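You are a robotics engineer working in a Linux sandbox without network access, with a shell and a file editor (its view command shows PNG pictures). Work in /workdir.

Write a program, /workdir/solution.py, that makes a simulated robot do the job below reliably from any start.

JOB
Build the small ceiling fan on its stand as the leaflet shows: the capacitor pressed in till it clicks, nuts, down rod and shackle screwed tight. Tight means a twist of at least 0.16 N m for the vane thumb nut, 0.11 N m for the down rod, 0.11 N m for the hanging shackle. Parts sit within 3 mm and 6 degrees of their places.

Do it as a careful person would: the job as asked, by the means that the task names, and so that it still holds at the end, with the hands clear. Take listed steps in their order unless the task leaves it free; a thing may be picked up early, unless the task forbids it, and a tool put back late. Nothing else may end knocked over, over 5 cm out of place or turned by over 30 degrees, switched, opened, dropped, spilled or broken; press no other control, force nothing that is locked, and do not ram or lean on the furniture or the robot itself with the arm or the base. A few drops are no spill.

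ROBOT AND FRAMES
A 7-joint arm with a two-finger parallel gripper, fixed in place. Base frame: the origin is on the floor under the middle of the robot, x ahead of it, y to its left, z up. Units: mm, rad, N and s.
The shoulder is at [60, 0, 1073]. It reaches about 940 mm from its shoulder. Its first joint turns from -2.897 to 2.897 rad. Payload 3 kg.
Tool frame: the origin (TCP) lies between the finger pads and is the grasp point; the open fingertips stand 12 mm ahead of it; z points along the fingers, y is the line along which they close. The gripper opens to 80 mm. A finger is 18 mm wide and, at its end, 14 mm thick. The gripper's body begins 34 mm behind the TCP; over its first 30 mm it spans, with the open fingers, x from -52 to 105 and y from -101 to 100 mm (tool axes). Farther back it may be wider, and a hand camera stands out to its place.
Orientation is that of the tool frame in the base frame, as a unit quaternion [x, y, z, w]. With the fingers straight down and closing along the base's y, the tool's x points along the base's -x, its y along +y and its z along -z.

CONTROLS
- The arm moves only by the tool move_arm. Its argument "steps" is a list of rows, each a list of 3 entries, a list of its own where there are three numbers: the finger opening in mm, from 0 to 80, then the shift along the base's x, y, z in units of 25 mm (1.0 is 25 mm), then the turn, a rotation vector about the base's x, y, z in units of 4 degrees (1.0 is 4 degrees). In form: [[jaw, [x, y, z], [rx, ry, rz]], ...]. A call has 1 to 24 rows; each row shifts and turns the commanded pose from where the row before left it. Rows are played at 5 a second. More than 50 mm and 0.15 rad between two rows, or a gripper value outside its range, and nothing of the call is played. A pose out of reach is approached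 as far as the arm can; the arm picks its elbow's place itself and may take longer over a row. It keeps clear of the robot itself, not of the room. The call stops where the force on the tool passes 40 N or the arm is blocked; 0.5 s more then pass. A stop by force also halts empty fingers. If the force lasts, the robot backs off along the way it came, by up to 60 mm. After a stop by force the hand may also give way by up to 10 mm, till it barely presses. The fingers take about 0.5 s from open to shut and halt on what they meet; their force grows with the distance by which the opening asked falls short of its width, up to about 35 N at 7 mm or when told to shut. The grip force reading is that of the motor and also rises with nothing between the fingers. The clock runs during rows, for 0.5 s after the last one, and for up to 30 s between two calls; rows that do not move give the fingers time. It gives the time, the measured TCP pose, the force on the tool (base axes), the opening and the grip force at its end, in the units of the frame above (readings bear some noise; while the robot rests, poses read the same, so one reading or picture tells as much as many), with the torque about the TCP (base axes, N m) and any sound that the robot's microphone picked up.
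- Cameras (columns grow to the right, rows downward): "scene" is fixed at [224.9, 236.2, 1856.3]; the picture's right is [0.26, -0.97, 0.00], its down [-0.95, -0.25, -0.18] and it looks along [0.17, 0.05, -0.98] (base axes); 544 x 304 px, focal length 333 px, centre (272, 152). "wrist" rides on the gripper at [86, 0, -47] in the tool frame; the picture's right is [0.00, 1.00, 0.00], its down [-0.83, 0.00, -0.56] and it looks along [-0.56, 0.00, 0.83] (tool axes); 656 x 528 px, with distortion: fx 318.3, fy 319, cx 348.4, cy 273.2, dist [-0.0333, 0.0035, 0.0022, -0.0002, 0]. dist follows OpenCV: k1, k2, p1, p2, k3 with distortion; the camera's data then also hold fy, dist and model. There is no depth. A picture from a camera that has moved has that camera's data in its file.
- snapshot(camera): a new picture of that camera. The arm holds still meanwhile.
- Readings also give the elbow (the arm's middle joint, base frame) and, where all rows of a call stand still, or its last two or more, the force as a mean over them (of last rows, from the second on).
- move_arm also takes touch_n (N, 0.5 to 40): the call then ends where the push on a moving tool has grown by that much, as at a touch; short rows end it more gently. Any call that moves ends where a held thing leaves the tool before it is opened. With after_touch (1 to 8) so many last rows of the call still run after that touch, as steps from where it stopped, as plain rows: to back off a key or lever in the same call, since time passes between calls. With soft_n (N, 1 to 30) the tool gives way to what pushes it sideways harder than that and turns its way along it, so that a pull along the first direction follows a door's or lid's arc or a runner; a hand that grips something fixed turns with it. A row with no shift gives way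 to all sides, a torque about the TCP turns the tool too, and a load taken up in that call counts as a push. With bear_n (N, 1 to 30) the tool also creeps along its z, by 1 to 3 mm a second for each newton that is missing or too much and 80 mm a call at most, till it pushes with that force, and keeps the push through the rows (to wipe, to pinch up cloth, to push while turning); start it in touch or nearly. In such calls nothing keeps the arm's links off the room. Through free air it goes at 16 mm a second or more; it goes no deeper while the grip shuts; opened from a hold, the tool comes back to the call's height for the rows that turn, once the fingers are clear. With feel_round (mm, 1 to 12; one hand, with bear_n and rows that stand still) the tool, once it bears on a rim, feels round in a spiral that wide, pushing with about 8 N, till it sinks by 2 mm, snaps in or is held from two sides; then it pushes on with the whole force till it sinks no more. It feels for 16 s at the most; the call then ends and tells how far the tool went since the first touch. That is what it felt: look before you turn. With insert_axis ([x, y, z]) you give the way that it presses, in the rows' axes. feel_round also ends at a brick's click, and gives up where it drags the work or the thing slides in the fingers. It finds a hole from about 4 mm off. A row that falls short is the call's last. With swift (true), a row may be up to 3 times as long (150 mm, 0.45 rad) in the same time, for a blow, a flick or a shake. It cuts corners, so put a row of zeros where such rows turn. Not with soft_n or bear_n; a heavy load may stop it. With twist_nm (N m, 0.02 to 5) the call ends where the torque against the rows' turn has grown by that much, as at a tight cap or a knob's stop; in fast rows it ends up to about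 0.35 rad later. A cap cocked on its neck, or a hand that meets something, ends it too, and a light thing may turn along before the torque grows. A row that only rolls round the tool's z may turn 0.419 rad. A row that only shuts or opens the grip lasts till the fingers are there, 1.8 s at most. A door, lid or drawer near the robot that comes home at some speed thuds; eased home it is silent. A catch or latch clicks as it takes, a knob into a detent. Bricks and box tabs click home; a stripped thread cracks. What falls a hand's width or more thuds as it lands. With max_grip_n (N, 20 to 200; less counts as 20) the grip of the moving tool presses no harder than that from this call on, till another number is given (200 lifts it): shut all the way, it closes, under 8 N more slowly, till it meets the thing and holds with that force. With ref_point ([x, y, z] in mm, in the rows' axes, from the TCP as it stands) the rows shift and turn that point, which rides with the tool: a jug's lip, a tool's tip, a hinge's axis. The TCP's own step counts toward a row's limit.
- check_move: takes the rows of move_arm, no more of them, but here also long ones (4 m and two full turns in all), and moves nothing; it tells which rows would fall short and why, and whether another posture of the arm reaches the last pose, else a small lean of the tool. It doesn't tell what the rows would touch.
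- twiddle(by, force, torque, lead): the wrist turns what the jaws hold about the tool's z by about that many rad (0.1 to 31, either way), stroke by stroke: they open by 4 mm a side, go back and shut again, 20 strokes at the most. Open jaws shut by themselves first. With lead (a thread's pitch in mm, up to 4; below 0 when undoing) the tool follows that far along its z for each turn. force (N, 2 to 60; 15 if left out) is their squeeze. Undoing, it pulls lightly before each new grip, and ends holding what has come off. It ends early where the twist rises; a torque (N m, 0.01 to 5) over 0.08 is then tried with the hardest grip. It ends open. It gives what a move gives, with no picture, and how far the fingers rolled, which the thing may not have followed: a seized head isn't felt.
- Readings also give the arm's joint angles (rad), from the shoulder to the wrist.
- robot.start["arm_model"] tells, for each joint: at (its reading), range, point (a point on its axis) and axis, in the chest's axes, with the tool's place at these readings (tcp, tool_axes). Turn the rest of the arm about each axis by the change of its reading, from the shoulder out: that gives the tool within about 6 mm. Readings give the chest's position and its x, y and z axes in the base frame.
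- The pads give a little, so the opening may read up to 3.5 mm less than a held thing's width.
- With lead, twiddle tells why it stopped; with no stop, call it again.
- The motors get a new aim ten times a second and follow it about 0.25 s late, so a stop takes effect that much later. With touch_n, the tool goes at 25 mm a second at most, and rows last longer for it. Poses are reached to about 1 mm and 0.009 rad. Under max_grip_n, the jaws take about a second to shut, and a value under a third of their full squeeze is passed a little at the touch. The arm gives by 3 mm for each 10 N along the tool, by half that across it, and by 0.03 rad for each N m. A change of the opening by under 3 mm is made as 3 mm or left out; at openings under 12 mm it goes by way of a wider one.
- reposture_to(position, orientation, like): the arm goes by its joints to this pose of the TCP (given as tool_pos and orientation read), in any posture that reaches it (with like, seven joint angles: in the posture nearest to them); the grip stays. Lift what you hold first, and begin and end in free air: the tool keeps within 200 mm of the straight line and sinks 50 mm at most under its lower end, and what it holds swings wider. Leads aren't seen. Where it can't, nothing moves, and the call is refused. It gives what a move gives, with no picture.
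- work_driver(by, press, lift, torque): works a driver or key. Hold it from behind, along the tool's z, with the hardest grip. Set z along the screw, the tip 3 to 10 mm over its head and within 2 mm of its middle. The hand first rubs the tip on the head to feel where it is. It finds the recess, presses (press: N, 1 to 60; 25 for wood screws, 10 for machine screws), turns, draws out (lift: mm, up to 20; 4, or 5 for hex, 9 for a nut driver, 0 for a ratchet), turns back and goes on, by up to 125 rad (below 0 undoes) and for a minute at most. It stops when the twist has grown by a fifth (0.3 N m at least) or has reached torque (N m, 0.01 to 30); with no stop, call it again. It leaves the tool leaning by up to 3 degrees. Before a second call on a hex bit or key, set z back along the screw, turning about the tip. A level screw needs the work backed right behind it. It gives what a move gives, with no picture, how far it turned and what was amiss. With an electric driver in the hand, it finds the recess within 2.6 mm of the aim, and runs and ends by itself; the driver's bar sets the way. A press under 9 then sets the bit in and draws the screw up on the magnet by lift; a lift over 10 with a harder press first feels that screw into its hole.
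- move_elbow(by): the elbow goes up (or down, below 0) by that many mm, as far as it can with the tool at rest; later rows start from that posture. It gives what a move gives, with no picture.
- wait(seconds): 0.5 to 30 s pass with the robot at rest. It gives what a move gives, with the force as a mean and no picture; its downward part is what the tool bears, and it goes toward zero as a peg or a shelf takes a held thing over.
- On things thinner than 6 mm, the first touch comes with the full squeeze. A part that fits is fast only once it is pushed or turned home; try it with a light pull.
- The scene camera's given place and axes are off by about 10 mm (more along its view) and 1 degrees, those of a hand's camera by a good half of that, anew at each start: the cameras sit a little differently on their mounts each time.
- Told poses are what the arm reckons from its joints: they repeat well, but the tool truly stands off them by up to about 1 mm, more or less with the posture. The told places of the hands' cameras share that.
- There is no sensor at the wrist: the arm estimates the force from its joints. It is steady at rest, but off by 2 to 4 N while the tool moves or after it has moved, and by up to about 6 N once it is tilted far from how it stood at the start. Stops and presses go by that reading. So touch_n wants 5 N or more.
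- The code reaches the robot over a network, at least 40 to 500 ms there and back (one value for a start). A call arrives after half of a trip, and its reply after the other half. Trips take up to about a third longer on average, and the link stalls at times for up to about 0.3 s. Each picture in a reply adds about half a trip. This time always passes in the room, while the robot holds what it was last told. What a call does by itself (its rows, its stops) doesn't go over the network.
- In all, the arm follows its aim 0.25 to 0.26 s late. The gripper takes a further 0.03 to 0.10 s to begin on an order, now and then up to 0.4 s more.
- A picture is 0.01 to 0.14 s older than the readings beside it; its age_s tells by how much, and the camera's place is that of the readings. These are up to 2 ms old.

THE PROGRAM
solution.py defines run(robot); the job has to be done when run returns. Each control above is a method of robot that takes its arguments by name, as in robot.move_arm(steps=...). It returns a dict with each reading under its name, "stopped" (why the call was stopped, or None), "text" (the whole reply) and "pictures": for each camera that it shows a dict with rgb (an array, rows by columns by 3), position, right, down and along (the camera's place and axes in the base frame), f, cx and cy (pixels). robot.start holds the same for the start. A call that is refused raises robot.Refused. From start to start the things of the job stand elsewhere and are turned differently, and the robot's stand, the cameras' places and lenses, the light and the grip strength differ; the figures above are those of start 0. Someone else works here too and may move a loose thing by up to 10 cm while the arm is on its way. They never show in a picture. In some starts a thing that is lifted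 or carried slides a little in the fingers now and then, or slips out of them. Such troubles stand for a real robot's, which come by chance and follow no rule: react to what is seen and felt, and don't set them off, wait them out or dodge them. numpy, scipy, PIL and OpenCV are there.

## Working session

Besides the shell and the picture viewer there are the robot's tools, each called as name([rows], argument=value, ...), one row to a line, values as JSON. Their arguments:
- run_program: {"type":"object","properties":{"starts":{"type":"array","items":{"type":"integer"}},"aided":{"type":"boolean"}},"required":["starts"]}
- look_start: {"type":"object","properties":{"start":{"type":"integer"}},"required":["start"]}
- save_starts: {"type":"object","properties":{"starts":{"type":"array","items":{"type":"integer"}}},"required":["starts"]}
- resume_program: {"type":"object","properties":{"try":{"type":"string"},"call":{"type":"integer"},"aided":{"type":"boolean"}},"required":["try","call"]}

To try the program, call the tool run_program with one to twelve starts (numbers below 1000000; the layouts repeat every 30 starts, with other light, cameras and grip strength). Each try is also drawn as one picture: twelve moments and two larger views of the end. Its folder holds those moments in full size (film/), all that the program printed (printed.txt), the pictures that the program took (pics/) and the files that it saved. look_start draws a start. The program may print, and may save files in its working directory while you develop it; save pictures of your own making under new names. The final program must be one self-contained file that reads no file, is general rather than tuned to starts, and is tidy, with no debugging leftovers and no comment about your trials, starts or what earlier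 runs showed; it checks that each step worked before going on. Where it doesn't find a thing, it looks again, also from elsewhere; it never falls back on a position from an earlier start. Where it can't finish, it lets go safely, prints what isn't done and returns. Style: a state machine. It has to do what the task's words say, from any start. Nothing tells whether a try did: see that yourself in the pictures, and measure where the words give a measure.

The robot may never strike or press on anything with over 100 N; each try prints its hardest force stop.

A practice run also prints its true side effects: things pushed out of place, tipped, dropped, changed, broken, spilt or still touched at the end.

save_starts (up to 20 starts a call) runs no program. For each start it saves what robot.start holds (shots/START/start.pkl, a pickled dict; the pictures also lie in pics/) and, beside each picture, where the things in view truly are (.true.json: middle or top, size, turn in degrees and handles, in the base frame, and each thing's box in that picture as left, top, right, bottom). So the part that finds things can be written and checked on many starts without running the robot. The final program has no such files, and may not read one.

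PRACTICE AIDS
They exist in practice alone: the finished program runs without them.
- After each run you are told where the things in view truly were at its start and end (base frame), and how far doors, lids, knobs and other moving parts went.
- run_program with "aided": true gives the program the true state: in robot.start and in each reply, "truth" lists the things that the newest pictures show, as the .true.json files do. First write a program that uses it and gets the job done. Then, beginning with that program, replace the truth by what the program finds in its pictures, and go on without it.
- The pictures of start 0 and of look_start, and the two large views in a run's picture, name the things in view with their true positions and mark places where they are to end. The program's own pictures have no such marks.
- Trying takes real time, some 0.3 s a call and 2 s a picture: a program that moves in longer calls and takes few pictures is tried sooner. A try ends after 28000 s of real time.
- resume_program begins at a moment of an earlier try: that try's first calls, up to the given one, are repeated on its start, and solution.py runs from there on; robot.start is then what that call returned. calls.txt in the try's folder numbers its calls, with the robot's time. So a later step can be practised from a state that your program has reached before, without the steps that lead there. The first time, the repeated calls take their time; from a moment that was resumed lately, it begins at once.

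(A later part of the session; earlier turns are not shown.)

```bash
cd /workdir; cat src/80_planner.py
```

```text
# ---------------------------------------------------------------------- choosing the grip

PAD_MIDDLE = 3.0
MOST_LEAN = 58 * DEG
REGRIP_COST = 4.0
NEIGHBOURHOOD = 200.0
STUD_GRIP, STUD_OPENING = 16 * Z, 22.0


@dataclasses.dataclass(eq=False)
class Move:
    """How to take a part and where to put it: on a seat, or aside if `seat` is None.

    `grip` is the tool's pose in the part's frame, `tool` its pose at the taking, and `goal` the
    part's pose when it is let go.
    """

    part: Part
    hold: Hold
    grip: np.ndarray
    tool: np.ndarray
    goal: np.ndarray
    seat: int
    cost: float

    def swept(self):
        """Points of the hand at both ends of the move, and of the part at its goal."""
        hand = np.vstack([HAND.surface(12.0), fingers(round(self.hold.opening)).surface(3.5)])
        return np.vstack([place(self.tool, hand), place(self.goal @ self.grip, hand),
                          place(self.goal, self.part.kind.shape.surface(4.0))])


def first_of(moves):
    return next(filter(None, moves), None)


def cheapest(moves):
    return min(filter(None, moves), key=lambda move: move.cost, default=None)


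def enclosed(shape, grip, opening):
    """Whether the hand can take up that grip on the shape without touching it."""
    points = place(inverse(grip), shape.surface(3.0))
    return not (HAND.contains(points[points[:, 2] < -5] - 4 * Z).any() or fingers(round(opening)).contains(points).any())


@functools.cache
def grips(kind, hold, cramped):
    """The tool's poses in the part's frame for a hold, and their costs. Cramped ones use the pads' ends."""
    found, costs = [], []
    leans = np.arange(hold.leans[0], hold.leans[1] + 1, 4) * DEG
    offsets = itertools.product((0, 3, 4.5, 6, 8.5), (-5, 0, 5)) if cramped else ((0, 0), (3, 0), (6, 0))
    for spin, lean, (back, side) in itertools.product(hold.spins, leans, offsets):
        axes = about(Z, spin * DEG) @ about(X, hold.endwise * np.pi / 2) @ about(Y, lean) @ pointing_down(0.0)
        grip = pose(hold.centre - axes @ (side, 0, PAD_MIDDLE + back), axes)
        if enclosed(kind.shape, grip, hold.opening):
            found.append(grip)
            costs.append(0.5 * abs(np.sin(lean / 2)) + 0.03 * (back - 3) ** 2 + 0.2 * abs(side))
    return np.array(found), np.array(costs) + 3 * (hold is not kind.holds[0]) + 2 * cramped


def pinches(part):
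    """Grips on whatever sticks out of a part as it lies, where the pads meet it about face to face.

    Gives a makeshift hold for each width, with its grips and their costs.
    """
    shape, found = part.kind.shape, {}
    yaw, slope, lean = grid(circle(12) / 2, np.array([-0.24, 0, 0.24]), np.arange(-56, 57, 7) * DEG).T
    for axes in part.frame[:3, :3].T @ about(Z, yaw) @ about(X, slope) @ about(Y, lean) @ pointing_down(0.0):
        for side, depth in itertools.product((-12, -6, 0, 6, 12), (11, 16)):
            points = (shape.surface(3.0) - shape.middle) @ axes - side * X
            points = points[np.abs(points[:, 0]) < 9]
            tip = points[:, 2].min(initial=np.inf) + depth
            pad = points[points[:, 2] < tip]
            low, high = pad[:, 1].min(initial=0), pad[:, 1].max(initial=0)
            if 10 < high - low < 65 and np.ptp(points[points[:, 2] < tip + 2, 1]) < high - low + 1.5:
                touches = pad[pad[:, 1] < pad[:, 1].min() + 0.8].mean(0), pad[pad[:, 1] > pad[:, 1].max() - 0.8].mean(0)
                skew, width = length((touches[1] - touches[0])[::2]) / (high - low), 2 * np.ceil((high - low) / 2)
                grip = pose(shape.middle + axes @ (side, (low + high) / 2, tip - 12), axes)
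                if skew < 0.2 and enclosed(shape, grip, width + 7):
                    cost = 15 * skew + (16 - depth) / 5 + length(grip[:3, 3] - shape.middle) / 8
                    found.setdefault(width, []).extend((grip @ twin, cost) for twin in turns(2))
    return [(Hold((0, 0, 0), width, makeshift=True), *map(np.array, zip(*some))) for width, some in found.items()]


def backed(hold, tools, by):
    """Tool poses drawn back along the way by which the open fingers come onto a part."""
    closing = tools[..., :3, 1]
    return pose(by * (-tools[..., :3, 2] if hold.wall else unit(Z - closing * closing[..., 2:]))) @ tools


def room(tools, opening, heights, spare=0):
    """How far the hand could sink from each pose, keeping its least distance plus `spare` sideways."""
    gaps = [np.minimum(heights.gap_of(some, fingers(round(opening)).surface(3.5), 2 + spare) - 1.4,
                       heights.gap_of(some, HAND.surface(12.0), 8 + 2 * spare) - 4 - spare)
            for some in np.array_split(tools, len(tools) // 50 + 1)]
    return np.concatenate(gaps)


def ease(kinematics, tools, heights):
    """The cost of the arm's posture at each tool pose; infinite where it will not do."""
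    joints, reached = kinematics.postures(tools)
    links, wrist = kinematics.links(joints)
    cost = 2 * length(yaw_and_lean(tools)[1]) ** 2 + 0.1 * (joints[:, 6] - kinematics.range[6].mean()) ** 2
    for angle, distance in ((0.6, 60), (0.4, 35), (0.25, 20)):
        cost += 0.7 * ~kinematics.at_ease(joints, wrist, angle, distance)
    usable = reached & kinematics.at_ease(joints, wrist, 0.15, 8) & (heights.link_gap(links) > 5)
    return np.where(usable, cost, np.inf)


def upright_pose(kinematics, position, heights, opening, yaws=circle(24)):
    """The easiest free tool pose that points straight down at a position, and its cost."""
    tools = pose(position, pointing_down(yaws))
    cost = ease(kinematics, tools, heights) + 10 * np.maximum(-room(tools, opening, heights), 0)
    return tools[cost.argmin()], cost.min()


class Planner:
    """Finds the cheapest way for one part to a seat: in one grip, or by way of resting places.

    The parts in `gone` are reckoned to be out of the way. The resting places leave room for the `waiting`
    move. The height maps are of `now`, of the `final` time when the part is fitted, and of `both`.
    """

    def __init__(self, kinematics, scene, part, seat=None, gone=(), waiting=None):
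        self.kinematics, self.scene, self.part, self.kind = kinematics, scene, part, part.kind
        self.seat = scene.free_seats(part.kind)[0] if seat is None else seat
        self.waiting, self.home, self.known_values = waiting, scene.shifted(-scene.drawn), {}
        self.now = scene.heights(part, *gone)
        self.both = self.final = self.home.heights(part, *gone, vanes=self.kind is not VANES)
        if scene.drawn.any():
            self.both = HeightMap([], np.maximum(self.now.tops, self.final.tops))

    def reaching(self, hold, frames, some_grips, heights, may_rise=0.0, most_slope=0.8):
        """For each grip, the least cost over the part's poses, and the tool's pose for that."""
        tools = (frames[None] @ some_grips[:, None]).reshape(-1, 4, 4)
        cost, rise = np.full(len(tools), np.inf), np.zeros(len(tools))
        live = np.flatnonzero((-tools[:, 2, 2] > np.cos(MOST_LEAN)) & (np.abs(tools[:, 2, 1]) < most_slope))
        rise[live] = np.maximum(-room(tools[live], hold.opening, heights), 0)
        live, tools = live[rise[live] <= may_rise], raised(tools, rise)
        live = live[room(backed(hold, tools[live], 15), hold.opening, heights) >= 0]
        if len(live):
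            cost[live] = ease(self.kinematics, tools[live], heights) + rise[live] / 60 + 4 * tools[live, 2, 1] ** 2
            live = live[np.isfinite(cost[live])]
            for spare in (2, 6):
                cost[live] += room(tools[live], hold.opening, heights, spare) < -0.01
        best = np.arange(len(some_grips)) * len(frames) + cost.reshape(len(some_grips), -1).argmin(1)
        return cost[best], tools[best]

    def taking(self, hold, some_grips, heights):
        """The costs and tool poses for taking the part where it lies. A pose that has failed costs more."""
        kind, frame = self.kind, self.part.frame
        frames = (pose(frame[:3, 3], stood(frame[:3, 2])) if kind.round else frame) @ turns(kind.symmetry)
        if kind.reversible:
            frames = np.concatenate([frames, spun(kind.shape, frames, X, np.pi)])
        cost, tools = self.reaching(hold, frames, some_grips, heights)
        return cost + 4 * sum(alike(tools, failed, (1, 1, 1, 0.1)) for failed in self.scene.failed), tools

    def seating(self, hold, some_grips):
        """The costs and tool poses for putting the part on its seat, as far down as it goes in the hand."""
        kind, seat = self.kind, self.home.seat(self.kind, self.seat)
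        if hold.makeshift:
            return np.full(len(some_grips), np.inf), some_grips
        frames = raised(seat, 0.0 if kind.snaps else kind.rest) @ turns(1 if kind is VANES else 24)
        cost, tools = self.reaching(hold, frames, some_grips, self.final, kind.entry - 20 if kind.slides else 1.5)
        camera_outward = np.sum(tools[:, :3, 0] * seat[:3, 0], 1) > 0
        return cost + 3 * (kind is VANES) * camera_outward, tools

    def resting(self, hold, frame, some_grips):
        return self.reaching(hold, frame @ turns(min(self.kind.symmetry, 12)), some_grips, self.both, most_slope=0.25)

    def roomy_spots(self, count=4):
        """The spots of the boards and the table that are clear for the part, and where the hand is freest."""
        scene, heights, radius = self.scene, self.both, min(self.kind.shape.radius, 45)
        spots = np.vstack([scene.table, *(place(board, patch((0, 0), 100, 25, [0])) for board in scene.boards)])
        footprints = spots[:, None] + (0.7 * radius + 6) * heading(circle(12))
        away = length((spots - self.home.motor[:3, 3])[:, :2]) / (150 + 2 * radius)
        clear = ((heights.gap(spots[:, None], radius + 8) > -0.5) & (away > 0.65)
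                 & (np.abs(heights.under(footprints) - spots[:, 2:]).max(1) < 0.5))
        if self.waiting is not None:
            swept = self.waiting.swept()
            low = HeightMap([swept[swept[:, 2] < BOARD_TOP + 2 * self.kind.shape.radius + 12]])
            clear &= low.gap(spots[:, None], radius + 26) > -0.5
            away = np.minimum(away, length(spots - self.waiting.part.middle) / NEIGHBOURHOOD)
        if not clear.any():
            return
        spots, away = spots[clear], np.minimum(away[clear], 1)
        ways = np.concatenate([pointing_down(circle(8), lean * DEG * heading(circle(8) + np.pi / 2))
                               for lean in (-45, 0, 45)])
        tools = pose(spots[:, None] + 18 * Z, ways).reshape(-1, 4, 4)
        cost = np.where(room(tools, 36, heights, 4) >= 0, ease(self.kinematics, tools, heights), np.inf)
        freedom = np.exp(-cost / 3).reshape(len(spots), -1).sum(1) * away ** 6
        for _ in range(count):
            if freedom.max() > 0:
                spot = spots[freedom.argmax()]
                freedom[length(spots - spot) < 120] = 0
                yield spot

    def places(self):
        """Free poses for the part: a vane's on the rests; others' at roomy spots, and near the motor's rim.

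        There the hand can lean with its camera downward, which it takes to turn a small part upright.
        """
        shape, scene = self.kind.shape, self.scene
        if self.kind is VANES:
            frames = scene.boards[0] @ pose([(-150, y, VANE_RESTS - BOARD_TOP + 0.3) for y in (-85, 0, 85)])
            return frames[self.both.gap_of(frames, shape.surface(4.0), 8) > -0.5]
        upright, overturned = turns(1 if self.kind.round else 4), self.part.frame[2, 2] < -0.5
        ways = np.vstack([heading(circle(8)), *[-Z] * int(overturned)])
        attitudes = np.concatenate([upright, pose(axes=stood(ways)) @ pose(-shape.middle)])
        frames = [pose(spot) @ attitudes for spot in self.roomy_spots()]
        if shape.radius < 35 and self.waiting is None and not scene.drawn.any():
            frames += [pose(spot) @ (attitudes if overturned else upright)
                       for spot in place(scene.motor, 74 * heading(circle(3)))]
        frames = np.concatenate([attitudes[:0], *frames])
        frames = raised(frames, 0.3 - scene.floor().gap_of(frames, shape.surface(4.0), 0))
        return frames[self.both.gap_of(frames, shape.surface(4.0), 6) > -0.5]

    def options(self, cramped):
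        """Each hold with its grips and their costs."""
        return [(hold, *grips(self.kind, hold, cramped)) for hold in self.kind.holds]

    def values(self, cramped):
        """For each resting place, the cost of getting from there to the seat, were the part to lie a little low."""
        if cramped not in self.known_values:
            options = self.options(cramped)
            onward = final = np.concatenate([self.seating(hold, some)[0] for hold, some, _ in options])
            there = np.array([np.concatenate([self.resting(hold, frame, some)[0] + cost for hold, some, cost in options])
                              for frame in raised(self.places, -0.7)]).reshape(-1, len(final))
            for _ in range(3):
                values = (there + onward).min(1) + REGRIP_COST
                onward = np.minimum(final, (there + values[:, None]).min(0, initial=np.inf))
            self.known_values[cramped] = values
        return self.known_values[cramped]

    def setting_aside(self, hold, some_grips, cramped):
        """The costs and tool poses for going on by way of a resting place. One that was tried before costs more."""
        cost, tools = np.full(len(some_grips), np.inf), some_grips.copy()
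        for frame, value in zip(self.places, self.values(cramped)):
            if np.isfinite(value):
                there, tools_there = self.resting(hold, frame, some_grips)
                there += value + length((frame - self.part.frame)[:3, 3]) / 300
                there += REGRIP_COST * sum(alike(frame, rest, (0, 0, 1, 0.03)) for rest in self.part.rests)
                better = there < cost
                cost[better], tools[better] = there[better], tools_there[better]
        return cost, tools

    def complete(self, hold, some_grips, costs, tools, aside, cramped):
        """The best move that begins with one of these grips, or None. Nothing is fitted while the stand is away."""
        if not aside and self.scene.drawn.any():
            return None
        onward, ends = self.setting_aside(hold, some_grips, cramped) if aside else self.seating(hold, some_grips)
        k = (costs + onward).argmin()
        move = Move(self.part, hold, some_grips[k], tools[k], ends[k] @ inverse(some_grips[k]),
                    None if aside else self.seat, costs[k] + onward[k])
        return move if np.isfinite(move.cost) else None

    def plan(self, aside, cramped, pinch=False):
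        """The best move to the seat or aside, by one of the part's holds or else by a pinch; or None."""
        moves = []
        for hold, some, cost in pinches(self.part) if pinch else self.options(cramped):
            first, tools = self.taking(hold, some, self.now)
            live = np.isfinite(first)
            if live.any():
                moves.append(self.complete(hold, some[live], (cost + first)[live], tools[live], aside, cramped))
        return cheapest(moves)

    def best(self):
        """The move to make, or None if the part cannot be taken by one of its holds."""
        return (self.plan(aside=False, cramped=False)
                or cheapest([self.plan(aside=True, cramped=False), self.plan(aside=False, cramped=True)])
                or self.plan(aside=True, cramped=True))

    def in_the_open(self, heights):
        """Whether the part can be taken without leaning the hand far."""
        takings = (self.taking(hold, some, heights) for hold, some, _ in self.options(False))
        return any((np.isfinite(cost) & (tilt(tools) > 150 * DEG)).any() for cost, tools in takings)


def clearing(kinematics, scene, part, waiting=None):
    """The move that gets a part out of the way, or None."""
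    planner = Planner(kinematics, scene, part, waiting=waiting)
    return planner.plan(aside=True, cramped=False) or planner.plan(aside=True, cramped=True)


def before_vanes(kinematics, scene):
    """The move that saves a part from being shut in under a vane, or None."""
    vanes = np.vstack([place(scene.seat(VANES, seat), VANE.surface(12.0)) for seat in scene.free_seats(VANES)])
    for part in scene.loose():
        if part.kind is not VANES and length((vanes - part.middle)[:, :2]).min() < 70 + part.kind.shape.radius:
            planner = Planner(kinematics, scene, part, gone=scene.loose())
            shut_in = planner.in_the_open(planner.now) and not planner.in_the_open(planner.final)
            if shut_in and (move := clearing(kinematics, scene, part)):
                return move
    return None


def unblocking(kinematics, scene, part, seat):
    """The move that takes away a neighbour of a part or of its seat which keeps the hand from them, or None."""
    ends = np.array([part.middle, scene.motor[:3, 3]])
    distances = {other: length((ends - other.middle)[:, :2]).min() for other in scene.loose() if other is not part}
    near = sorted((other for other in distances if distances[other] < NEIGHBOURHOOD),
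                  key=lambda other: distances[other] + 100 * (other.kind is RODS))
    for gone in [[other] for other in near] + [near]:
        waiting = Planner(kinematics, scene, part, seat, gone).best()
        if waiting and (move := first_of(clearing(kinematics, scene, other, waiting) for other in gone)):
            return move
    return None


def next_move(kinematics, scene, kind):
    """The move that brings a part of this kind nearer to its seat, or None.

    Vanes are taken from the motor's side of their board, and the seat over that board is filled last.
    """
    parts = sorted((part for part in scene.loose() if part.kind is kind),
                   key=lambda part: length(part.middle - scene.motor[:3, 3]))
    seat = max(scene.free_seats(kind), key=lambda seat: length(scene.seat(kind, seat)[:3] @ (100, 0, 0, 1)
                                                               - scene.boards[0][:3, 3]))
    planners = [Planner(kinematics, scene, part, seat) for part in parts]
    return first_of(itertools.chain([before_vanes(kinematics, scene)] if kind is VANES else [],
                                    (planner.best() for planner in planners),
                                    (unblocking(kinematics, scene, part, seat) for part in parts),
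                                    (planner.plan(aside=True, cramped=True, pinch=True) for planner in planners)))


def clear_shifts(scene, ways, lengths):
    """The shifts of the stand, toward one of the bearings and by one of the lengths, on which it meets nothing."""
    loose = scene.loose()
    around = scene.heights(*(part for part in scene.parts if part not in loose), motor=False)
    fan = np.vstack([place(frame, shape.surface(4.0)) for shape, frame in scene.bodies(*loose)])
    for way in heading(ways):
        along = np.outer(lengths, way)
        yield from along[np.cumprod(around.gap_of(pose(along), fan, 4) > -0.5).astype(bool)]


def nearer_place(kinematics, scene):
    """The shift of the stand, toward the arm and as short as will do, that brings all its threads in reach."""
    heights, inward = HeightMap([]), bearing(kinematics.shoulder - scene.motor[:3, 3])
    threads = np.vstack([(scene.motor @ kind.seats)[:, :3, 3] + kind.thread.height * Z
                         for kind in LEAFLET_ORDER if kind.thread])
    shifts = [np.zeros(3), *clear_shifts(scene, inward + np.arange(-40, 41, 20) * DEG, np.arange(11, 45, 11))]
    costs = [sum(min(upright_pose(kinematics, thread + shift, heights, 0)[1] ** 2, 50) for thread in threads)
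             + (4 + length(shift) / 20) * shift.any() for shift in shifts]
    return shifts[np.argmin(costs)]


def freeing_shift(kinematics, scene, kind, tried):
    """The shortest shift of the stand that lets the hand get at a part of this kind, with some to spare; or None."""
    parts = [part for part in scene.loose() if part.kind is kind and length(part.middle - scene.motor[:3, 3]) < 380]
    shifts = sorted(clear_shifts(scene, circle(18), np.arange(12, 97, 12)), key=length)
    for spare, shift, part in itertools.product((12, 0), shifts, parts):
        if length(shift) > spare and all(length(shift - other) > 15 for other in tried):
            there = scene.shifted(shift - spare * unit(shift))
            cost = upright_pose(kinematics, place(scene.motor, STUD_GRIP) + shift, there.heights(), STUD_OPENING)[1]
            if cost < 8 and Planner(kinematics, there, part).best():
                return shift
    return None
```

```bash
cd /workdir; cat src/85_eyes.py
```

```text
# -------------------------------------------------------------------------- looking about

class Lookout:
    """Takes the wrist camera round the table and keeps the scene up to date."""

    ALL_ROUND = ((180, 25), (90, 25), (0, 12), (-90, 25))
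    MOTOR_VIEWS = ((180, 0, 230), (90, 35, 190), (0, 25, 190), (-90, 35, 190), (180, 55, 190), (180, 30, 160))
    CLOSE_SIDES = ((120, 32), (-120, 32), (180, 45), (60, 30), (-60, 30), (0, 25), (180, 0), (90, 50), (-90, 50))
    TALLEST = TABLE + 270

    def __init__(self, arm, scene):
        self.arm, self.scene, self.overviews = arm, scene, []
        self.shoulder = arm.kinematics.shoulder

    def look(self, target, distance, sides, heights):
        """Pictures of a point from sides given as (degrees round from the far side, degrees of slant)."""
        pictures = []
        for azimuth, slant in sides:
            tool = viewpoint(self.arm, heights, target, distance,
                             bearing(target - self.shoulder) + azimuth * DEG, slant * DEG)
            if tool is not None:
                self.arm.travel(tool, heights)
                pictures.append(self.arm.picture())
        return pictures

    def within_reach(self, spots):
        distance = length((spots - self.shoulder)[:, :2])
        return spots[(distance > 280) & (distance < 1000)]

    def guess_motor(self):
        """Where the fixed camera seems to show the motor, and the score."""
        data = self.arm.robot.snapshot(camera="scene")["pictures"]["scene"]
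        picture = Picture(data, told_camera(data))
        spots = self.within_reach(patch(self.shoulder, 1000, 8, [TABLE]))
        frames = search(MOTOR, about(Z, circle(20) / 3), spots[picture.shows(spots)], [picture], 5, 8, apart=60)
        return best_fit(MOTOR, frames, [picture], STANDING, reaches=(3, 2))

    def find_motor(self):
        """Find the motor and the leaflet roughly, from high up. The arm steps aside if it is in the way."""
        heights = HeightMap([], self.TALLEST)
        facing = bearing(self.arm.position - self.shoulder)
        for aside in (0.8, -0.8, 1.5, -1.5, 0):
            guess, score = self.guess_motor()
            if score > 0.6:
                self.overviews = self.look(guess[:3, 3] - 72 * Z, 520, [(180, 15)], heights)
                frames = search(MOTOR, about(Z, circle(30) / 3), patch(guess[:3, 3], 72, 4, [TABLE]), self.overviews, 4, 3)
                motor, score = best_fit(MOTOR, frames, self.overviews, spring((10, 10, 10), (0.01, 0.01, 0.3)))
                if score > 0.5:
                    break
            turned = np.clip(facing + aside, -2.2, 2.2)
            self.arm.travel(pose(self.shoulder + 450 * heading(turned) + 60 * Z, pointing_down(turned)), heights)
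        else:
            raise Trouble("the motor does not show")
        self.scene.motor = raised(levelled(motor), MOTOR_TOP - motor[2, 3])
        for side in (0.6, -0.6):
            beside = self.shoulder + about(Z, side) @ (guess[:3, 3] - self.shoulder) * 0.96
            self.overviews += self.look(np.r_[beside[:2], TABLE], 520, [(180, 15)], heights)
        self.find_leaflet(spare=30)

    def find_leaflet(self, spare=0.0):
        """Enter the leaflet, `spare` nearer than it shows. Unseen, it is reckoned with all along the back."""
        motor = self.scene.motor[:3, 3] - 72 * Z
        outward = bearing(motor - self.shoulder)
        spots = patch(motor + 250 * heading(outward), 240, 6, [TABLE])
        frames = search(LEAFLET, about(Z, outward + np.arange(-50, 51, 2) * DEG), spots, self.overviews, 5, 6)
        frame, score = best_fit(LEAFLET, frames, self.overviews, STANDING, self.scene.bodies(), reaches=(8, 5, 3, 2))
        assumed = pose(motor, about(Z, outward)) @ pose([(150, -200, 0), (150, 200, 0)])
        self.scene.leaflets = [frame @ pose(-spare * X)] if score > 0.55 else list(assumed)

    def measure_motor(self):
        """Measure the motor closely, and with it the camera's place on the hand and the colour of white."""
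        scene, pictures = self.scene, []
        heights = scene.heights()
        heights.tops = np.maximum(heights.tops, np.float32(TABLE + 180) * (
            length(grid(*map(np.arange, heights.SIZE)) - np.array(heights.cells(scene.motor[:3, 3])))
            .reshape(heights.SIZE) > 190 / heights.CELL))
        for azimuth, slant, distance in self.MOTOR_VIEWS:
            pictures += self.look(scene.motor[:3, 3], distance, [(azimuth, slant)], heights)
        frame, score = calibrate(MOTOR, scene.motor, pictures)
        if score < 0.55 or len(pictures) < 4:
            raise Trouble("the motor does not show")
        frame = best_fit(MOTOR, frame @ turns(3), pictures, STANDING)[0]
        for picture in self.overviews:
            picture.camera = picture.tool @ inverse(pictures[0].tool) @ pictures[0].camera
        scene.motor = calibrate(MOTOR, frame, pictures + self.overviews, reaches=(12, 8, 6, 4, 3, 2, 2))[0]
        self.arm.mount = inverse(pictures[0].tool) @ pictures[0].camera
        scene.white = np.median(np.vstack([picture.tints(place(frame, ring(62, 0))) for picture in pictures]), 0)
        self.find_leaflet()

    def find_boards(self):
        """Find the two boards, the vanes' first, and the bare table."""
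        scene, pictures = self.scene, self.overviews
        spots = self.within_reach(patch(scene.motor[:3, 3], 600, 6, [TABLE]))
        spots = spots[np.abs(length(spots - scene.motor[:3, 3]) - 400) < 190]
        fits = [refine(BOARD, frame, pictures, STANDING)
                for frame in search(BOARD, about(Z, circle(30) / 4), spots, pictures, 5, 5, apart=200)]
        wooden = [(frame, score) for frame, score in fits if score > 0.5 and self.share(frame, WOOD) > 0.5]
        if len(wooden) < 2:
            raise Trouble("the boards do not show")
        boards = [frame for frame, _ in sorted(wooden, key=lambda fit: -fit[1])[:2]]
        scene.boards = sorted(boards, key=lambda board: -self.share(board, RED_BROWN))
        self.map_table(self.within_reach(patch(scene.motor[:3, 3], 700, 5, [TABLE])))

    def share(self, board, tints):
        """The share of a board's top that has such a colour."""
        spots = place(board, patch((0, 0), 110, 5, [0]))
        return np.concatenate([self.scene.coloured(tints, picture.tints(spots)[picture.shows(spots)])
                               for picture in self.overviews]).mean()

    def map_table(self, spots):
        """Note which spots of a grid are bare table, by its colour round the stand, and well off its edges.

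        Whatever lies past the vanes' board is no part of the job, and is kept clear of as clutter.
        """
        scene, motor = self.scene, self.scene.motor[:3, 3]
        sample = place(scene.motor, np.vstack([radius * heading(circle(3)) - 72 * Z for radius in (130, 140)]))
        colour = np.median(self.overviews[0].tints(sample), 0)
        alike = np.any([(np.abs(picture.tints(spots) - colour) < (0.1, 0.16, 1.2)).all(1) & picture.shows(spots)
                        for picture in self.overviews], 0)
        cells = tuple(np.round((spots - spots.min(0))[:, :2] / 5).astype(int).T)
        bare = np.zeros([index.max() + 1 for index in cells], np.uint8)
        bare[cells] = alike | (scene.floor().gap(spots[:, None], 24) < 0)
        inland = cv2.distanceTransform(np.pad(bare, 1), cv2.DIST_L2, 3)[1:-1, 1:-1][cells]
        scene.table = spots[alike & (inland > 13) & (cells[0] % 5 == 0) & (cells[1] % 5 == 0)]
        local = place(inverse(scene.boards[0]), spots)
        past = (np.abs(local[:, :2]).max(1) > 135) & (length(local) < 350) & (
            length(spots - motor) > length(scene.boards[0][:3, 3] - motor) + 60)
        scene.clutter = spots[past & ~alike] + 22 * Z

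    def survey(self, centre, kinds, half=210, sides=ALL_ROUND):
        """Look over the table round a point: correct or forget the loose parts there, and find new ones."""
        scene = self.scene
        pictures = self.look(centre, 330, sides, scene.heights(wary=True))
        scene.review(pictures, centre, half)
        spots = self.within_reach(patch(centre, half, 4, [TABLE]))
        faint = [scene.find(kind, spots, pictures)[:4] for kind in scene.missing() if kind in kinds and pictures]
        for part in itertools.chain(*faint):
            if part.kind in scene.missing() and not scene.taken(part.kind, part.frame):
                scene.parts.append(part)
                if not self.examine(part):
                    scene.mirages.append(scene.parts.pop())

    def survey_boards(self):
        vanes, others = (board[:3, 3] for board in self.scene.boards)
        self.survey(others, EASIEST_SEEN_FIRST[1:])
        self.survey(vanes, [VANES], 150, [(120, 20), (-120, 20)])
        self.scene.mark_pegs()

    def follow_motor(self):
        """Measure the motor again, also if it has been moved."""
        scene = self.scene
        pictures = self.look(scene.motor[:3, 3], 330, self.ALL_ROUND, HeightMap([], self.TALLEST))
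        frame, score = refine(MOTOR, scene.motor, pictures, STANDING, scene.bodies()[1:], reaches=(8, 5, 3, 2))
        if score < 0.55:
            frames = search(MOTOR, about(Z, circle(30) / 3), patch(scene.motor[:3, 3], 140, 4, [TABLE]), pictures, 3, 3)
            frames = [raised(frame, MOTOR_TOP - frame[2, 3]) @ third for frame in frames for third in turns(3)]
            frame, score = best_fit(MOTOR, frames, pictures, STANDING)
        if score < 0.4:
            raise Trouble("the motor does not show")
        scene.move_motor(frame)

    def close_views(self, part):
        """Pictures of a part from close by, each from another side from which it is not hidden."""
        scene, heights, eyes = self.scene, self.scene.heights(wary=True), []
        for least_shown, (azimuth, slant) in itertools.product((0.75, 0.4), self.CLOSE_SIDES):
            tool = viewpoint(self.arm, heights, part.middle, 150 + part.kind.shape.radius,
                             bearing(part.middle - self.shoulder) + azimuth * DEG, slant * DEG)
            if tool is None:
                continue
            eye = (tool @ self.arm.mount)[:3, 3]
            apart = all(unit(eye - part.middle) @ unit(other - part.middle) < np.cos(28 * DEG) for other in eyes)
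            if apart and unhidden(scene.outline(part, eye), eye, scene.bodies(part)).mean() > least_shown:
                eyes.append(eye)
                self.arm.travel(tool, heights)
                yield self.arm.picture()

    def examine(self, part):
        """Measure a loose part from close by. Gives the pictures, or none if they do not bear it out."""
        scene, kind, views = self.scene, part.kind, self.close_views(part)
        pictures = list(itertools.islice(views, 2))
        fits = [scene.measure(part, pictures), scene.fit_near(kind, part.middle, 6, pictures, part)] if pictures else []
        frame, score = max(fits[:1] if kind is CAPACITORS else fits, key=lambda fit: fit[1], default=(None, 0.0))
        if not scene.believable(kind, frame, score, pictures, part):
            return []
        part.frame = frame
        if kind is CAPACITORS:
            part.lettering += sum(lettering(frame, picture) for picture in pictures)
            while abs(part.lettering) < 6 and (picture := next(views, None)):
                part.lettering += lettering(scene.glimpse(part, picture)[0], picture)
            if part.lettering < 0:
                part.frame, part.lettering = spun(kind.shape, frame, X, np.pi), -part.lettering
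        return pictures

    def inspect(self, part):
        """Measure a loose part closely, or forget it. A first look from higher up shows if things were moved."""
        scene, known = self.scene, len(self.scene.parts)
        scene.review(self.look(part.middle, 320, [(180, 15)], scene.heights(wary=True)), part.middle, 220)
        if len(scene.parts) < known:
            return
        if pictures := self.examine(part):
            part.inspected = True
            scene.review(pictures, part.middle, 130)
        else:
            scene.forget(part)

    def on_fan(self, part):
        """Where a part that was put on its seat shows, at any height on the way down, or None."""
        scene, kind = self.scene, part.kind
        part.frame = pose(scene.seat(kind, part.seat)[:3, 3], part.frame[:3, :3])
        pictures = list(itertools.islice(self.close_views(part), 2))
        frame, score = refine(MOTOR, scene.motor, pictures, ABOUT_THERE, scene.bodies()[1:])
        if score > 0.5 and not kind.slides and kind is not SHACKLES:
            scene.move_motor(frame)
        seat, screens = scene.seat(kind, part.seat), scene.bodies(part)
        spins = turns(36)[:18] if kind is SHACKLES else turns(1)
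        for levels in ([0.0], np.arange(2, kind.entry + 3, 2)):
            frames = np.concatenate([raised(seat, level) @ spins for level in levels])
            rough = match(kind.shape, frames[:, :3, :3], place(frames, kind.shape.middle[None]), pictures, 1.5)
            frame, score = best_fit(kind.shape, frames[np.argsort(-rough[:, 0])[:3]], pictures, SEATED, screens)
            if score > kind.least_score and scene.looks_like(kind, frame, pictures):
                return frame
        return None
```

```bash
cd /workdir; cat src/90_job.py; cat dev/wrap.py dev/st.py
```

```text
# ------------------------------------------------------------------- the part in the hand

def seen_grip(kind, grip, picture):
    """The grip as a picture shows it, allowing for a slide between the pads, and the score."""
    tool, shape = picture.tool, kind.shape

    def fit(frame, along_view, twist):
        middle = place(frame, shape.middle)
        view, closing = unit(tool[:3, 3] - picture.eye), tool[:3, 1]
        axes = np.c_[np.cross(closing, view), closing, view]
        return refine(shape, frame, [picture], spring((1, 1, along_view), (0.002, twist, 0.002), axes, tool[:3, 3] - middle))

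    frame, score = fit(tool @ inverse(grip), 0.03, 0.003)
    if score < 0.5 or length((frame @ grip - tool)[:3, 3]) > 2.2:
        slides = grid(np.arange(-12, 13, 1.5), [0.0], np.arange(-6, 19, 1.5))
        frames = tool @ pose(slides, about(Y, np.arange(-30, 31, 3) * DEG)[:, None]) @ inverse(grip)
        rough = match(shape, frames[:, 0, :3, :3], place(frames, shape.middle[None])[..., 0, :], [picture], 1.0)
        fits = [fit(start, 0.5, 0.03) for start in [frame, *frames.reshape(-1, 4, 4)[np.argsort(-rough.ravel())[:5]]]]
        frame, score = max(fits, key=lambda found: found[1])
    return inverse(frame) @ tool, score


# ---------------------------------------------------------------------- the state machine

State = enum.Enum("State", "FIND_FAN SURVEY DRAW_STAND CHOOSE SEEK INSPECT TAKE SET_ASIDE FIT PRESS TIGHTEN CHECK "
                           "RECOVER REGAIN REVIEW LEAVE END")


class Job:
    """Each state is the method of the same name, which does one step and gives the next state."""

    MOST_SETBACKS, MOST_STEPS = 25, 400
    HOVER = 10.0

    def __init__(self, robot):
        self.arm, self.scene = Arm(robot), Scene()
        self.kinematics, self.lookout = self.arm.kinematics, Lookout(self.arm, self.scene)
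        self.move, self.setbacks, self.searches = None, 0, 0
        self.shift, self.shifts_tried = np.zeros(3), []
        self.surveyed, self.unsure = False, False

    def run(self, state=State.FIND_FAN):
        for step in itertools.count():
            if state is State.END:
                return
            if state is not State.LEAVE and (self.setbacks > self.MOST_SETBACKS or step > self.MOST_STEPS):
                state = State.LEAVE
            try:
                state = getattr(self, state.name.lower())()
            except (Trouble, self.arm.robot.Refused) as trouble:
                self.set_back(f"{state.name.lower()}: {trouble}")
                state = State.END if state is State.LEAVE else State.RECOVER

    def set_back(self, what):
        print(what)
        self.setbacks += 1

    def find_fan(self):
        self.lookout.find_motor()
        self.lookout.measure_motor()
        self.lookout.find_boards()
        return State.SURVEY

    def survey(self):
        """Find the parts. If the motor's threads are out of easy reach, the stand is to come a little nearer."""
        self.lookout.survey_boards()
        self.surveyed, self.shift = True, nearer_place(self.kinematics, self.scene)
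        self.scene.drawn = -self.shift
        return State.DRAW_STAND if self.shift.any() else State.CHOOSE

    def draw_stand(self):
        """Draw the stand along the table by the motor's middle stud."""
        arm, scene, heights = self.arm, self.scene, self.scene.heights()
        start, self.move, arm.opening = scene.motor[:3, 3], None, STUD_OPENING
        farther = max(self.shift * 0, self.shift, key=lambda shift: length(start + shift - self.kinematics.shoulder))
        tool = pose(-farther) @ upright_pose(self.kinematics, place(scene.motor, STUD_GRIP) + farther,
                                             scene.shifted(farther).heights(), STUD_OPENING)[0]
        arm.travel(raised(tool, 20), heights)
        if arm.follow([tool], 3.0, touch_n=8):
            arm.grip(0)
            arm.follow([pose(self.shift) @ arm.tool], 3.0)
            scene.move_motor(pose((arm.position - tool[:3, 3]) * (1, 1, 0)) @ scene.motor)
            arm.grip(STUD_OPENING)
        arm.follow([raised(arm.tool, 30)])
        self.lookout.follow_motor()
        scene.drawn = scene.drawn + scene.motor[:3, 3] - start
        scene.drawn *= length(scene.drawn) > 10
        if length(start + self.shift - scene.motor[:3, 3]) > 10:
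            self.set_back("the stand did not come along")
        return State.CHOOSE

    def choose(self):
        """Pick the next move, by the leaflet's order. The stand is drawn away from a part that lies too near it."""
        scene = self.scene
        kind = next((kind for kind in LEAFLET_ORDER if scene.free_seats(kind)), None)
        if kind is None:
            return State.REVIEW
        if scene.missing() and (scene.lost_at or not self.searches):
            return State.SEEK
        freed = scene.drawn.any() and next_move(self.kinematics, scene.shifted(-scene.drawn), kind)
        self.move = None if freed else next_move(self.kinematics, scene, kind)
        if self.move is not None:
            return State.TAKE if self.move.part.inspected else State.INSPECT
        if scene.drawn.any():
            self.shift = -scene.drawn
            return State.DRAW_STAND
        self.set_back(f"no {kind.name} can be taken")
        doubtful = [part for part in scene.loose() if part.kind is kind and not part.inspected]
        for part in doubtful:
            self.lookout.inspect(part)
        if not doubtful and scene.free_seats(RODS):
            self.shift = freeing_shift(self.kinematics, scene, kind, self.shifts_tried)
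            if self.shift is not None:
                self.shifts_tried.append(self.shift)
                return State.DRAW_STAND
        self.setbacks += 4 * (not doubtful)
        return State.SEEK if kind in scene.missing() else State.CHOOSE

    def seek(self):
        """Look for the missing parts: where they were last, then farther and farther afield."""
        scene, motor = self.scene, self.scene.motor[:3, 3]
        self.searches += 1
        afield = place(pose(motor, about(Z, self.searches)), np.vstack([300 * heading(circle(6)), 560 * heading(circle(10))]))
        places = [*scene.lost_at[::-1], motor, *(board[:3, 3] for board in scene.boards), *self.lookout.within_reach(afield)]
        for centre in places:
            self.lookout.survey(np.r_[centre[:2], TABLE], LEAFLET_ORDER)
            if not scene.missing():
                break
        else:
            scene.mirages = []
        scene.lost_at = []
        return State.CHOOSE

    def inspect(self):
        self.lookout.inspect(self.move.part)
        return State.CHOOSE

    def take(self):
        """Grip the part and lift it. If a last look does not show it, it is first inspected once more."""
        arm, scene, move = self.arm, self.scene, self.move
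        part, hold = move.part, move.hold
        part.frame, part.inspected = move.tool @ inverse(move.grip), False
        arm.opening = hold.opening
        arm.travel(raised(backed(hold, move.tool, 15), 25), scene.heights())
        frame, score = scene.glimpse(part, arm.picture())
        shows = score > 0.7 * part.kind.least_score and length((frame @ move.grip - move.tool)[:3, 3]) < 4
        part.doubted = not (shows or part.doubted)
        if part.doubted:
            self.set_back(f"the {part.kind.name} does not show where it was")
            return State.CHOOSE
        part.frame = frame if shows else part.frame
        tool = part.frame @ move.grip
        if arm.follow([backed(hold, tool, 15), tool], 3.0, touch_n=8):
            arm.settle(tool)
        short = (inverse(tool) @ arm.tool)[:3, 3]
        if length(short) < 3.5:
            arm.grip(0)
            if max(hold.width / 3, 0 if hold.makeshift else hold.width - 4.5) < arm.width < hold.width + 2.5:
                move.grip = move.grip @ pose(short * (1, 0, 1))
                arm.load, arm.least_width = place(inverse(move.grip), part.kind.shape.surface(4.0)), arm.width / 3
                arm.follow([raised(arm.tool, 20)], 8.0)
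                return State.SET_ASIDE if move.seat is None else State.FIT
        self.set_back(f"the fingers did not get hold of the {part.kind.name}")
        scene.failed.append(move.tool)
        self.let_go()
        return State.CHOOSE

    def let_go(self):
        """Open the fingers and draw them off the part."""
        arm, move = self.arm, self.move
        if arm.load is not None:
            move.part.frame = arm.tool @ inverse(move.grip)
        arm.grip(move.hold.opening)
        off = backed(move.hold, arm.tool, 15)
        arm.follow([off, raised(off, 15)], 8.0)

    def look_at_load(self):
        """Measure the part in the hand. Gives the picture, and whether the part has slid."""
        arm, move = self.arm, self.move
        picture = arm.picture()
        grip, score = seen_grip(move.part.kind, move.grip, picture)
        change = inverse(move.grip) @ grip
        if score < 0.3:
            return picture, False
        move.grip, arm.load = grip, place(inverse(grip), move.part.kind.shape.surface(4.0))
        return picture, length(change[:3, 3]) > 2.5 or length(turn_vector(change[:3, :3])) > 4 * DEG

    def replan(self, asides):
        """Choose anew where the held part goes. If nothing else will do, it goes back to where it lay."""
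        move = self.move
        planner = Planner(self.kinematics, self.scene, move.part, move.seat)
        moves = (planner.complete(move.hold, move.grip[None], np.zeros(1), move.tool[None], aside, cramped)
                 for aside in asides for cramped in (False, True))
        back = dataclasses.replace(move, goal=move.tool @ inverse(move.grip), seat=None)
        self.move = first_of(moves) or back
        return State.SET_ASIDE if self.move.seat is None else State.FIT

    def set_aside(self):
        arm, move = self.arm, self.move
        arm.travel(raised(move.goal @ move.grip, self.HOVER + 5), self.scene.heights(move.part))
        arm.sink(self.HOVER + 10, 5)
        self.let_go()
        move.part.rests += (move.goal,)
        return State.REGAIN if self.unsure else State.CHOOSE

    def fit(self):
        """Hold the part over its seat, line the two up by a picture of both, and put it on."""
        arm, scene, move = self.arm, self.scene, self.move
        part, kind = move.part, move.part.kind
        seat = scene.seat(kind, move.seat)
        over = raised(move.goal, seat[2, 3] + kind.entry + self.HOVER - move.goal[2, 3])
        for _ in range(3):
            sides = over @ move.grip @ pose([kind.peek * Y, -kind.peek * Y])
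            arm.travel(sides[length(sides[:, :3, 3] - self.kinematics.shoulder).argmin()], scene.heights(part))
            picture, slid = self.look_at_load()
            if slid:
                self.set_back(f"the {kind.name} has slid in the fingers")
                return self.replan((False, True))
            aim = self.carrier_shift(picture) @ over @ move.grip
            arm.follow([aim] if kind.peek else [], 10.0)
            arm.settle(raised(aim, 4 - self.HOVER))
            if self.put_on(seat):
                break
            self.set_back(f"the {kind.name} did not go on")
            arm.follow([over @ move.grip], 5.0)
        else:
            self.unsure = True
            return self.replan((True,))
        if kind.snaps and not part.fast:
            self.set_back("the capacitor went in without a click: it is upside down")
            arm.follow([over @ move.grip], 5.0)
            move.grip, part.lettering = spun(kind.shape, pose(), X, np.pi) @ move.grip, 100.0
            return self.replan((True,))
        self.let_go()
        part.seat = move.seat
        return State.TIGHTEN if kind.thread else State.CHECK

    def carrier_shift(self, picture):
        """How far to the side the rod, or else the motor, shows from where it is reckoned to be."""
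        scene, part = self.scene, self.move.part
        carriers = [(MOTOR, scene.motor, NEARLY_THERE)]
        if part.kind.carrier is ROD:
            rod = scene.seat(RODS, 0)
            view = stood(unit(picture.eye - place(rod, 160 * Z)))
            carriers.insert(0, (ROD, rod, spring((1, 1, 0.03), (1e-5,) * 3, view)))
        bodies = [*scene.bodies(part), (part.kind.shape, self.arm.tool @ inverse(self.move.grip))]
        for shape, frame, stiffness in carriers:
            seen, score = refine(shape, frame, [picture], stiffness, [body for body in bodies if body[0] is not shape])
            if score > 0.3:
                return raised(seen, (frame - seen)[2, 3]) @ inverse(frame)
        raise Trouble("the fan is not where it was")

    def height_over(self, seat):
        return (self.arm.tool @ inverse(self.move.grip) - seat)[2, 3]

    def put_on(self, seat):
        """Lower the held part onto its seat, and feel round where it sticks. Tells whether it went on."""
        arm, move, kind = self.arm, self.move, self.move.part.kind
        if kind.snaps:
            arm.sink(self.height_over(seat) + 9, 24, 1.0)
            move.part.fast = arm.heard("snap")
            if not move.part.fast and self.height_over(seat) > 2:
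                arm.feel_round(28)
                move.part.fast = arm.heard("snap")
            return move.part.fast or self.height_over(seat) < 2
        lowest = (move.goal - seat)[2, 3] if kind.slides else kind.rest - 4
        gone_on = kind.entry - 12 if kind.slides else min(kind.rest + 4, (kind.entry + kind.rest) / 2)
        arm.sink(self.height_over(seat) - lowest, 10 if kind.slides else 6, 3.0 if kind.slides else 1.5)
        if sticks := self.height_over(seat) > gone_on:
            arm.feel_round(8)
        if (sticks or kind.slides) and lowest + 3 < self.height_over(seat) < kind.entry - 2:
            arm.sink(self.height_over(seat) - lowest, 8, 3.0 if kind.slides else 1.5)
        return self.height_over(seat) < gone_on

    def press(self):
        """Push the capacitor home with the shut fingers."""
        arm, part, heights = self.arm, self.move.part, self.scene.heights()
        top = place(part.frame, 36 * Z)
        arm.opening = 0.0
        arm.travel(upright_pose(self.kinematics, top + 20 * Z, heights, 0)[0], heights)
        arm.sink(22, 25, 1.0)
        part.fast = part.fast or arm.heard("snap")
        arm.follow([raised(arm.tool, 20)])
        self.setbacks += 1
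        return State.CHECK

    def tighten(self):
        """Screw the part down from straight above until it is tight.

        The twist asked has a margin, which is lessened if the fingers slip before they reach it.
        """
        arm, scene, part = self.arm, self.scene, self.move.part
        kind, thread = part.kind, part.kind.thread
        torque = thread.tight + max(0.12 - 0.025 * part.tightenings, 0.05)
        part.tightenings += 1
        yaws = circle(24) if kind.round else bearing(part.frame[:3, 0]) + circle(kind.symmetry)
        arm.opening = kind.holds[0].opening
        tool = upright_pose(self.kinematics, part.frame[:3, 3] + thread.height * Z, scene.heights(part), arm.opening, yaws)[0]
        arm.travel(raised(tool, 25), scene.heights())
        if arm.follow([tool], 3.0, touch_n=8):
            arm.settle(tool)
            lowest = scene.seat(kind, part.seat)[2, 3] + thread.height - 3
            for _ in range(4):
                if not part.fast and arm.position[2] > lowest:
                    part.fast = arm.twiddle(thread, torque)
        arm.follow([raised(arm.tool, 25)], 8.0)
        return State.CHECK

    def check(self):
        """See that the part sits in its place; if it does not, go back to the step that it needs."""
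        scene, part = self.scene, self.move.part
        kind, frame = part.kind, self.lookout.on_fan(part)
        if frame is None:
            self.set_back(f"the {kind.name} does not show on its seat")
            scene.forget(part)
            return State.REGAIN
        seat = scene.seat(kind, part.seat)
        offset = (inverse(seat) @ frame)[:3, 3]
        on_axis, down = length(offset[:2]) < 2.5, offset[2] < 2
        if on_axis and down and (part.fast or not (kind.thread or kind.snaps)):
            part.frame, part.done, self.searches = pose(seat[:3, 3], levelled(frame)[:3, :3]), True, 1
            return State.CHOOSE
        self.set_back(f"the {kind.name} is not home")
        part.frame, part.fast = frame, False
        if on_axis and kind.thread and offset[2] < kind.rest + 2.5:
            return State.TIGHTEN
        if on_axis and kind.snaps and not down and offset[2] < kind.entry + 1:
            return State.PRESS
        part.seat = None
        return State.CHOOSE

    def recover(self):
        """After a trouble: get the hand clear, and put down what it holds."""
        arm, scene, move = self.arm, self.scene, self.move
        self.unsure = True
        if move is not None and arm.opening == 0:
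            scene.failed.append(move.tool)
        if arm.load is None and arm.opening == 0:
            arm.grip(min(arm.width + 9, 80))
            if move is not None and move.part in scene.loose():
                move.part.frame = arm.tool @ inverse(move.grip)
                if move.seat is not None and length((move.part.frame - move.goal)[:2, 3]) < 10:
                    move.part.seat = move.seat
                else:
                    scene.forget(move.part)
        arm.follow([raised(arm.tool, 40)], 10.0)
        arm.unwind()
        if arm.load is not None:
            return self.replan((True,))
        return State.REGAIN if self.surveyed else State.FIND_FAN

    def regain(self):
        """After a trouble: see again where the fan and the loose parts are."""
        scene = self.scene
        self.lookout.follow_motor()
        self.unsure = False
        if self.move is not None and self.move.part in scene.parts and self.move.part.seat is not None:
            return State.CHECK
        if not scene.lost_at:
            self.lookout.survey(scene.boards[1][:3, 3], LEAFLET_ORDER)
        return State.CHOOSE

    def review(self):
        """See the finished fan from three sides: all that can be seen has to be in its place still."""
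        scene = self.scene
        pictures = self.lookout.look(scene.motor[:3, 3] + 60 * Z, 330, [(110, 40), (180, 40), (-110, 40)], scene.heights())
        for part in scene.parts:
            scores = [scene.glimpse(part, picture)[1] for picture in scene.in_view(part, pictures)]
            part.done &= max(scores, default=1.0) > 0.6 * part.kind.least_score
        return State.LEAVE

    def leave(self):
        """Put down what is held, take the hand clear, and tell what is not done."""
        arm, scene = self.arm, self.scene
        for kind in LEAFLET_ORDER:
            if wanting := len(kind.seats) - sum(part.done for part in scene.of_kind(kind)):
                print(f"not done: {wanting} x {kind.name}")
        if arm.load is not None:
            self.replan((True,))
            self.set_aside()
        if scene.motor is not None:
            facing = bearing(scene.motor[:3, 3] - self.kinematics.shoulder)
            arm.travel(pose(self.kinematics.shoulder + 400 * heading(facing) + 50 * Z, pointing_down(facing)),
                       scene.heights(wary=True))
        return State.END


def run(robot):
    Job(robot).run()
import pickle,sys,traceback,time,os,glob
class _P(pickle.Pickler):
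    def persistent_id(s,o):
        if o is s.robot: return 'robot'
        if isinstance(o,Picture): return 'none'
        if isinstance(o,Hold): return ([('hold',k.name,i) for k in LEAFLET_ORDER for i,h in enumerate(k.holds) if h is o]+[('pinch',float(o.width))])[0]
        if isinstance(o,Kind): return ('kind',o.name)
        if isinstance(o,type) and globals().get(o.__name__) is o and o.__module__==Job.__module__: return ('g',o.__name__)
class _U(pickle.Unpickler):
    def persistent_load(s,p):
        K={k.name:k for k in LEAFLET_ORDER}
        if p=='robot': return s.robot
        if p=='none': return None
        if p[0]=='pinch': return Hold((0,0,0),p[1],makeshift=True)
        return K[p[1]].holds[p[2]] if p[0]=='hold' else K[p[1]] if p[0]=='kind' else globals()[p[1]]
class _R:
    def __init__(s,r): s.r=r; s.start=r.start; s.Refused=r.Refused; s.n=0; s.t=0; s.truth={}; s.pics=0; s.state=''; s.last=r.start
    def __getattr__(s,name):
        f=getattr(s.r,name)
        def g(**k):
            o=f(**k); s.n+=1; s.t=o.get('time',s.t); s.last=o
            if name=='snapshot':
                if o.get('truth') is not None: s.truth=o['truth']
                if k['camera']=='wrist':
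                    d=dict(o['pictures']['wrist']); rgb=d.pop('rgb'); cv2.imwrite('p/%04d.png'%s.n,rgb[:,:,::-1])
                    a=s.job.arm; pickle.dump(dict(data=d,tool=pose(-a.camera_offset)@a.told_tool(o['pictures']['wrist']),mount=a.mount,width=a.width,state=s.state,truth=o.get('truth')),open('p/%04d.pkl'%s.n,'wb'))
            else:
                ex=[l for l in o['text'].split('\n') if not l.startswith(('chest','elbow','joint','time','tool_pos','orient','force','mean force','torque','width','gripper_force','stops so')) and l.strip()]
                opt={a:b for a,b in k.items() if a!='steps'}
                if name=='move_elbow': print('    .%d elbow'%s.n)
                elif ex or opt: print('    .%d %s'%(s.n,name[:4]),opt or '','p',np.round(o['tool_pos'],1),'F',np.round(o['force'],1),'T%.2f'%o['torque'][2],'w',o['width'],'j3 %.2f j7 %.2f'%(o['joint angles'][2],o['joint angles'][6]),' | '.join(l.split('; the commanded')[0].replace('the force on the tool changed by as much as was asked','touch').replace('the twist at the wrist rose to the torque asked for','TIGHT') for l in ex)[:200])
            return o
        return g
def _spy(name,show):
    f=globals()[name]
    def g(*a,**k):
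        r=f(*a,**k); show(r,*a,**k); return r
    globals()[name]=g
def _deg(T): return np.degrees(turn_vector(T[:3,:3])).round(1)
def run(robot):
    sys.stdout=open("log.txt","w",buffering=1); np.set_printoptions(precision=2,suppress=True,linewidth=220)
    os.makedirs('p',exist_ok=True); os.makedirs('s',exist_ok=True)
    R=_R(robot); state=State.FIND_FAN
    if robot.start['time']>1:
        f=open('/workdir/dev/resume.txt').read().strip(); u=_U(open(f,'rb')); u.robot=R; job,name,R.n=u.load(); state=State[name.upper()]
        job.arm.read(robot.start); print('RESUMED',f,name)
    else:
        job=Job(R); pickle.dump({k:v for k,v in robot.start.items() if k!='pictures'},open('start.pkl','wb'))
    R.job=job
    _spy('seen_grip',lambda r,k,g,p: print('    grip: part moved in hand',(inverse(r[0])@g)[:3,3],_deg(inverse(r[0])@g),'score %.2f'%r[1]))
    def ref(r,shape,frame,pics,st=None,*a,**k):
        if (st is ABOUT_THERE or st is NEARLY_THERE or shape is ROD and R.state=='fit' and a) and R.state in('take','fit','check'): print('    seen',R.state,place(r[0],shape.middle)-place(frame,shape.middle),_deg(r[0]@inverse(frame)),'score %.2f'%r[1])
    _spy('refine',ref)
    of=Lookout.on_fan
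    def on_fan(s,part):
        f=of(s,part)
        if f is not None: e=inverse(s.scene.seat(part.kind,part.seat))@f; print('    on fan',e[:3,3],'tilt %.1f'%np.degrees(tilt(e)))
        return f
    Lookout.on_fan=on_fan
    def wrap_state(name):
        f=getattr(Job,name)
        def g(s):
            if R.state and name=='set_aside' and R.state=='leave': return f(s)
            R.state=name; m=s.move
            p=_P(open('s/%04d_%s.pkl'%(R.n,name),'wb')); p.robot=R; p.dump((s,name,R.n)); del p
            d=''
            if m is not None and name in('inspect','take','fit','set_aside','tighten','check'):
                d='%s %s t%.0f'%(m.part.kind.name,m.part.middle.round(),np.degrees(tilt(m.part.frame)))
                if name=='take': d+=' H%d lean %.0f/%.0f cost %.1f seat %s let %.0f'%((m.part.kind.holds+(m.hold,)).index(m.hold),*[np.degrees(length(yaw_and_lean(T)[1])) for T in (m.tool,m.goal@m.grip)],m.cost,m.seat,m.part.lettering)
            if name!='choose': print('%d t=%.0f cpu=%.0f %s %s'%(R.n,R.t,time.process_time(),name.upper(),d))
            return f(s)
        setattr(Job,name,g)
    for st in State:
        if st is not State.END: wrap_state(st.name.lower())
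    sb=Job.set_back
    Job.set_back=lambda s,w: sb(s,'!! '+w)
    if os.path.exists('/workdir/dev/hook.py'): exec(open('/workdir/dev/hook.py').read(),globals()|locals())
    try: job.run(state)
    except Exception: traceback.print_exc(file=sys.stdout)
    import resource
    msg='END setbacks %d calls %d cpu %.0f MB %.0f done %d'%(job.setbacks,R.n,time.process_time(),resource.getrusage(0).ru_maxrss/1e3,sum(p.done for p in job.scene.parts))
    print(msg); print(msg,file=sys.__stdout__)
import pickle,glob,cv2,numpy as np,fan as F,ds
from fan import *
class U(pickle.Unpickler):
    def persistent_load(s,p):
        K={k.name:k for k in F.LEAFLET_ORDER}
        if p in('robot','none'): return None
        if p[0]=='pinch': return Hold((0,0,0),p[1],makeshift=True)
        return K[p[1]].holds[p[2]] if p[0]=='hold' else K[p[1]] if p[0]=='kind' else getattr(F,p[1])
def job(run,n):
    j=job0(run,n); j.scene.__dict__.setdefault("mirages",[]); j.scene.__dict__.setdefault("drawn",np.zeros(3)); return j
def job0(run,n):
    f=sorted(g for g in glob.glob(f'/workdir/runs/{run}/s/*.pkl') if int(g.split('/')[-1][:4])<=n)
    k=[g for g in f if g.split('/')[-1][:4]==f[-1].split('/')[-1][:4]]; k=[g for g in k if 'choose' not in g] or k
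    return U(open(k[-1],'rb')).load()[0]
def pic(run,n):
    d=pickle.load(open(f'/workdir/runs/{run}/p/{n:04d}.pkl','rb')); d['data']['rgb']=cv2.imread(f'/workdir/runs/{run}/p/{n:04d}.png')[:,:,::-1]
    p=F.Picture(d['data'],d['tool']@d['mount'],d['tool'],d['width']); p.info=d; return p
def nums(run): return [int(g.split('/')[-1][:4]) for g in sorted(glob.glob(f'/workdir/runs/{run}/p/*.pkl'))]
```

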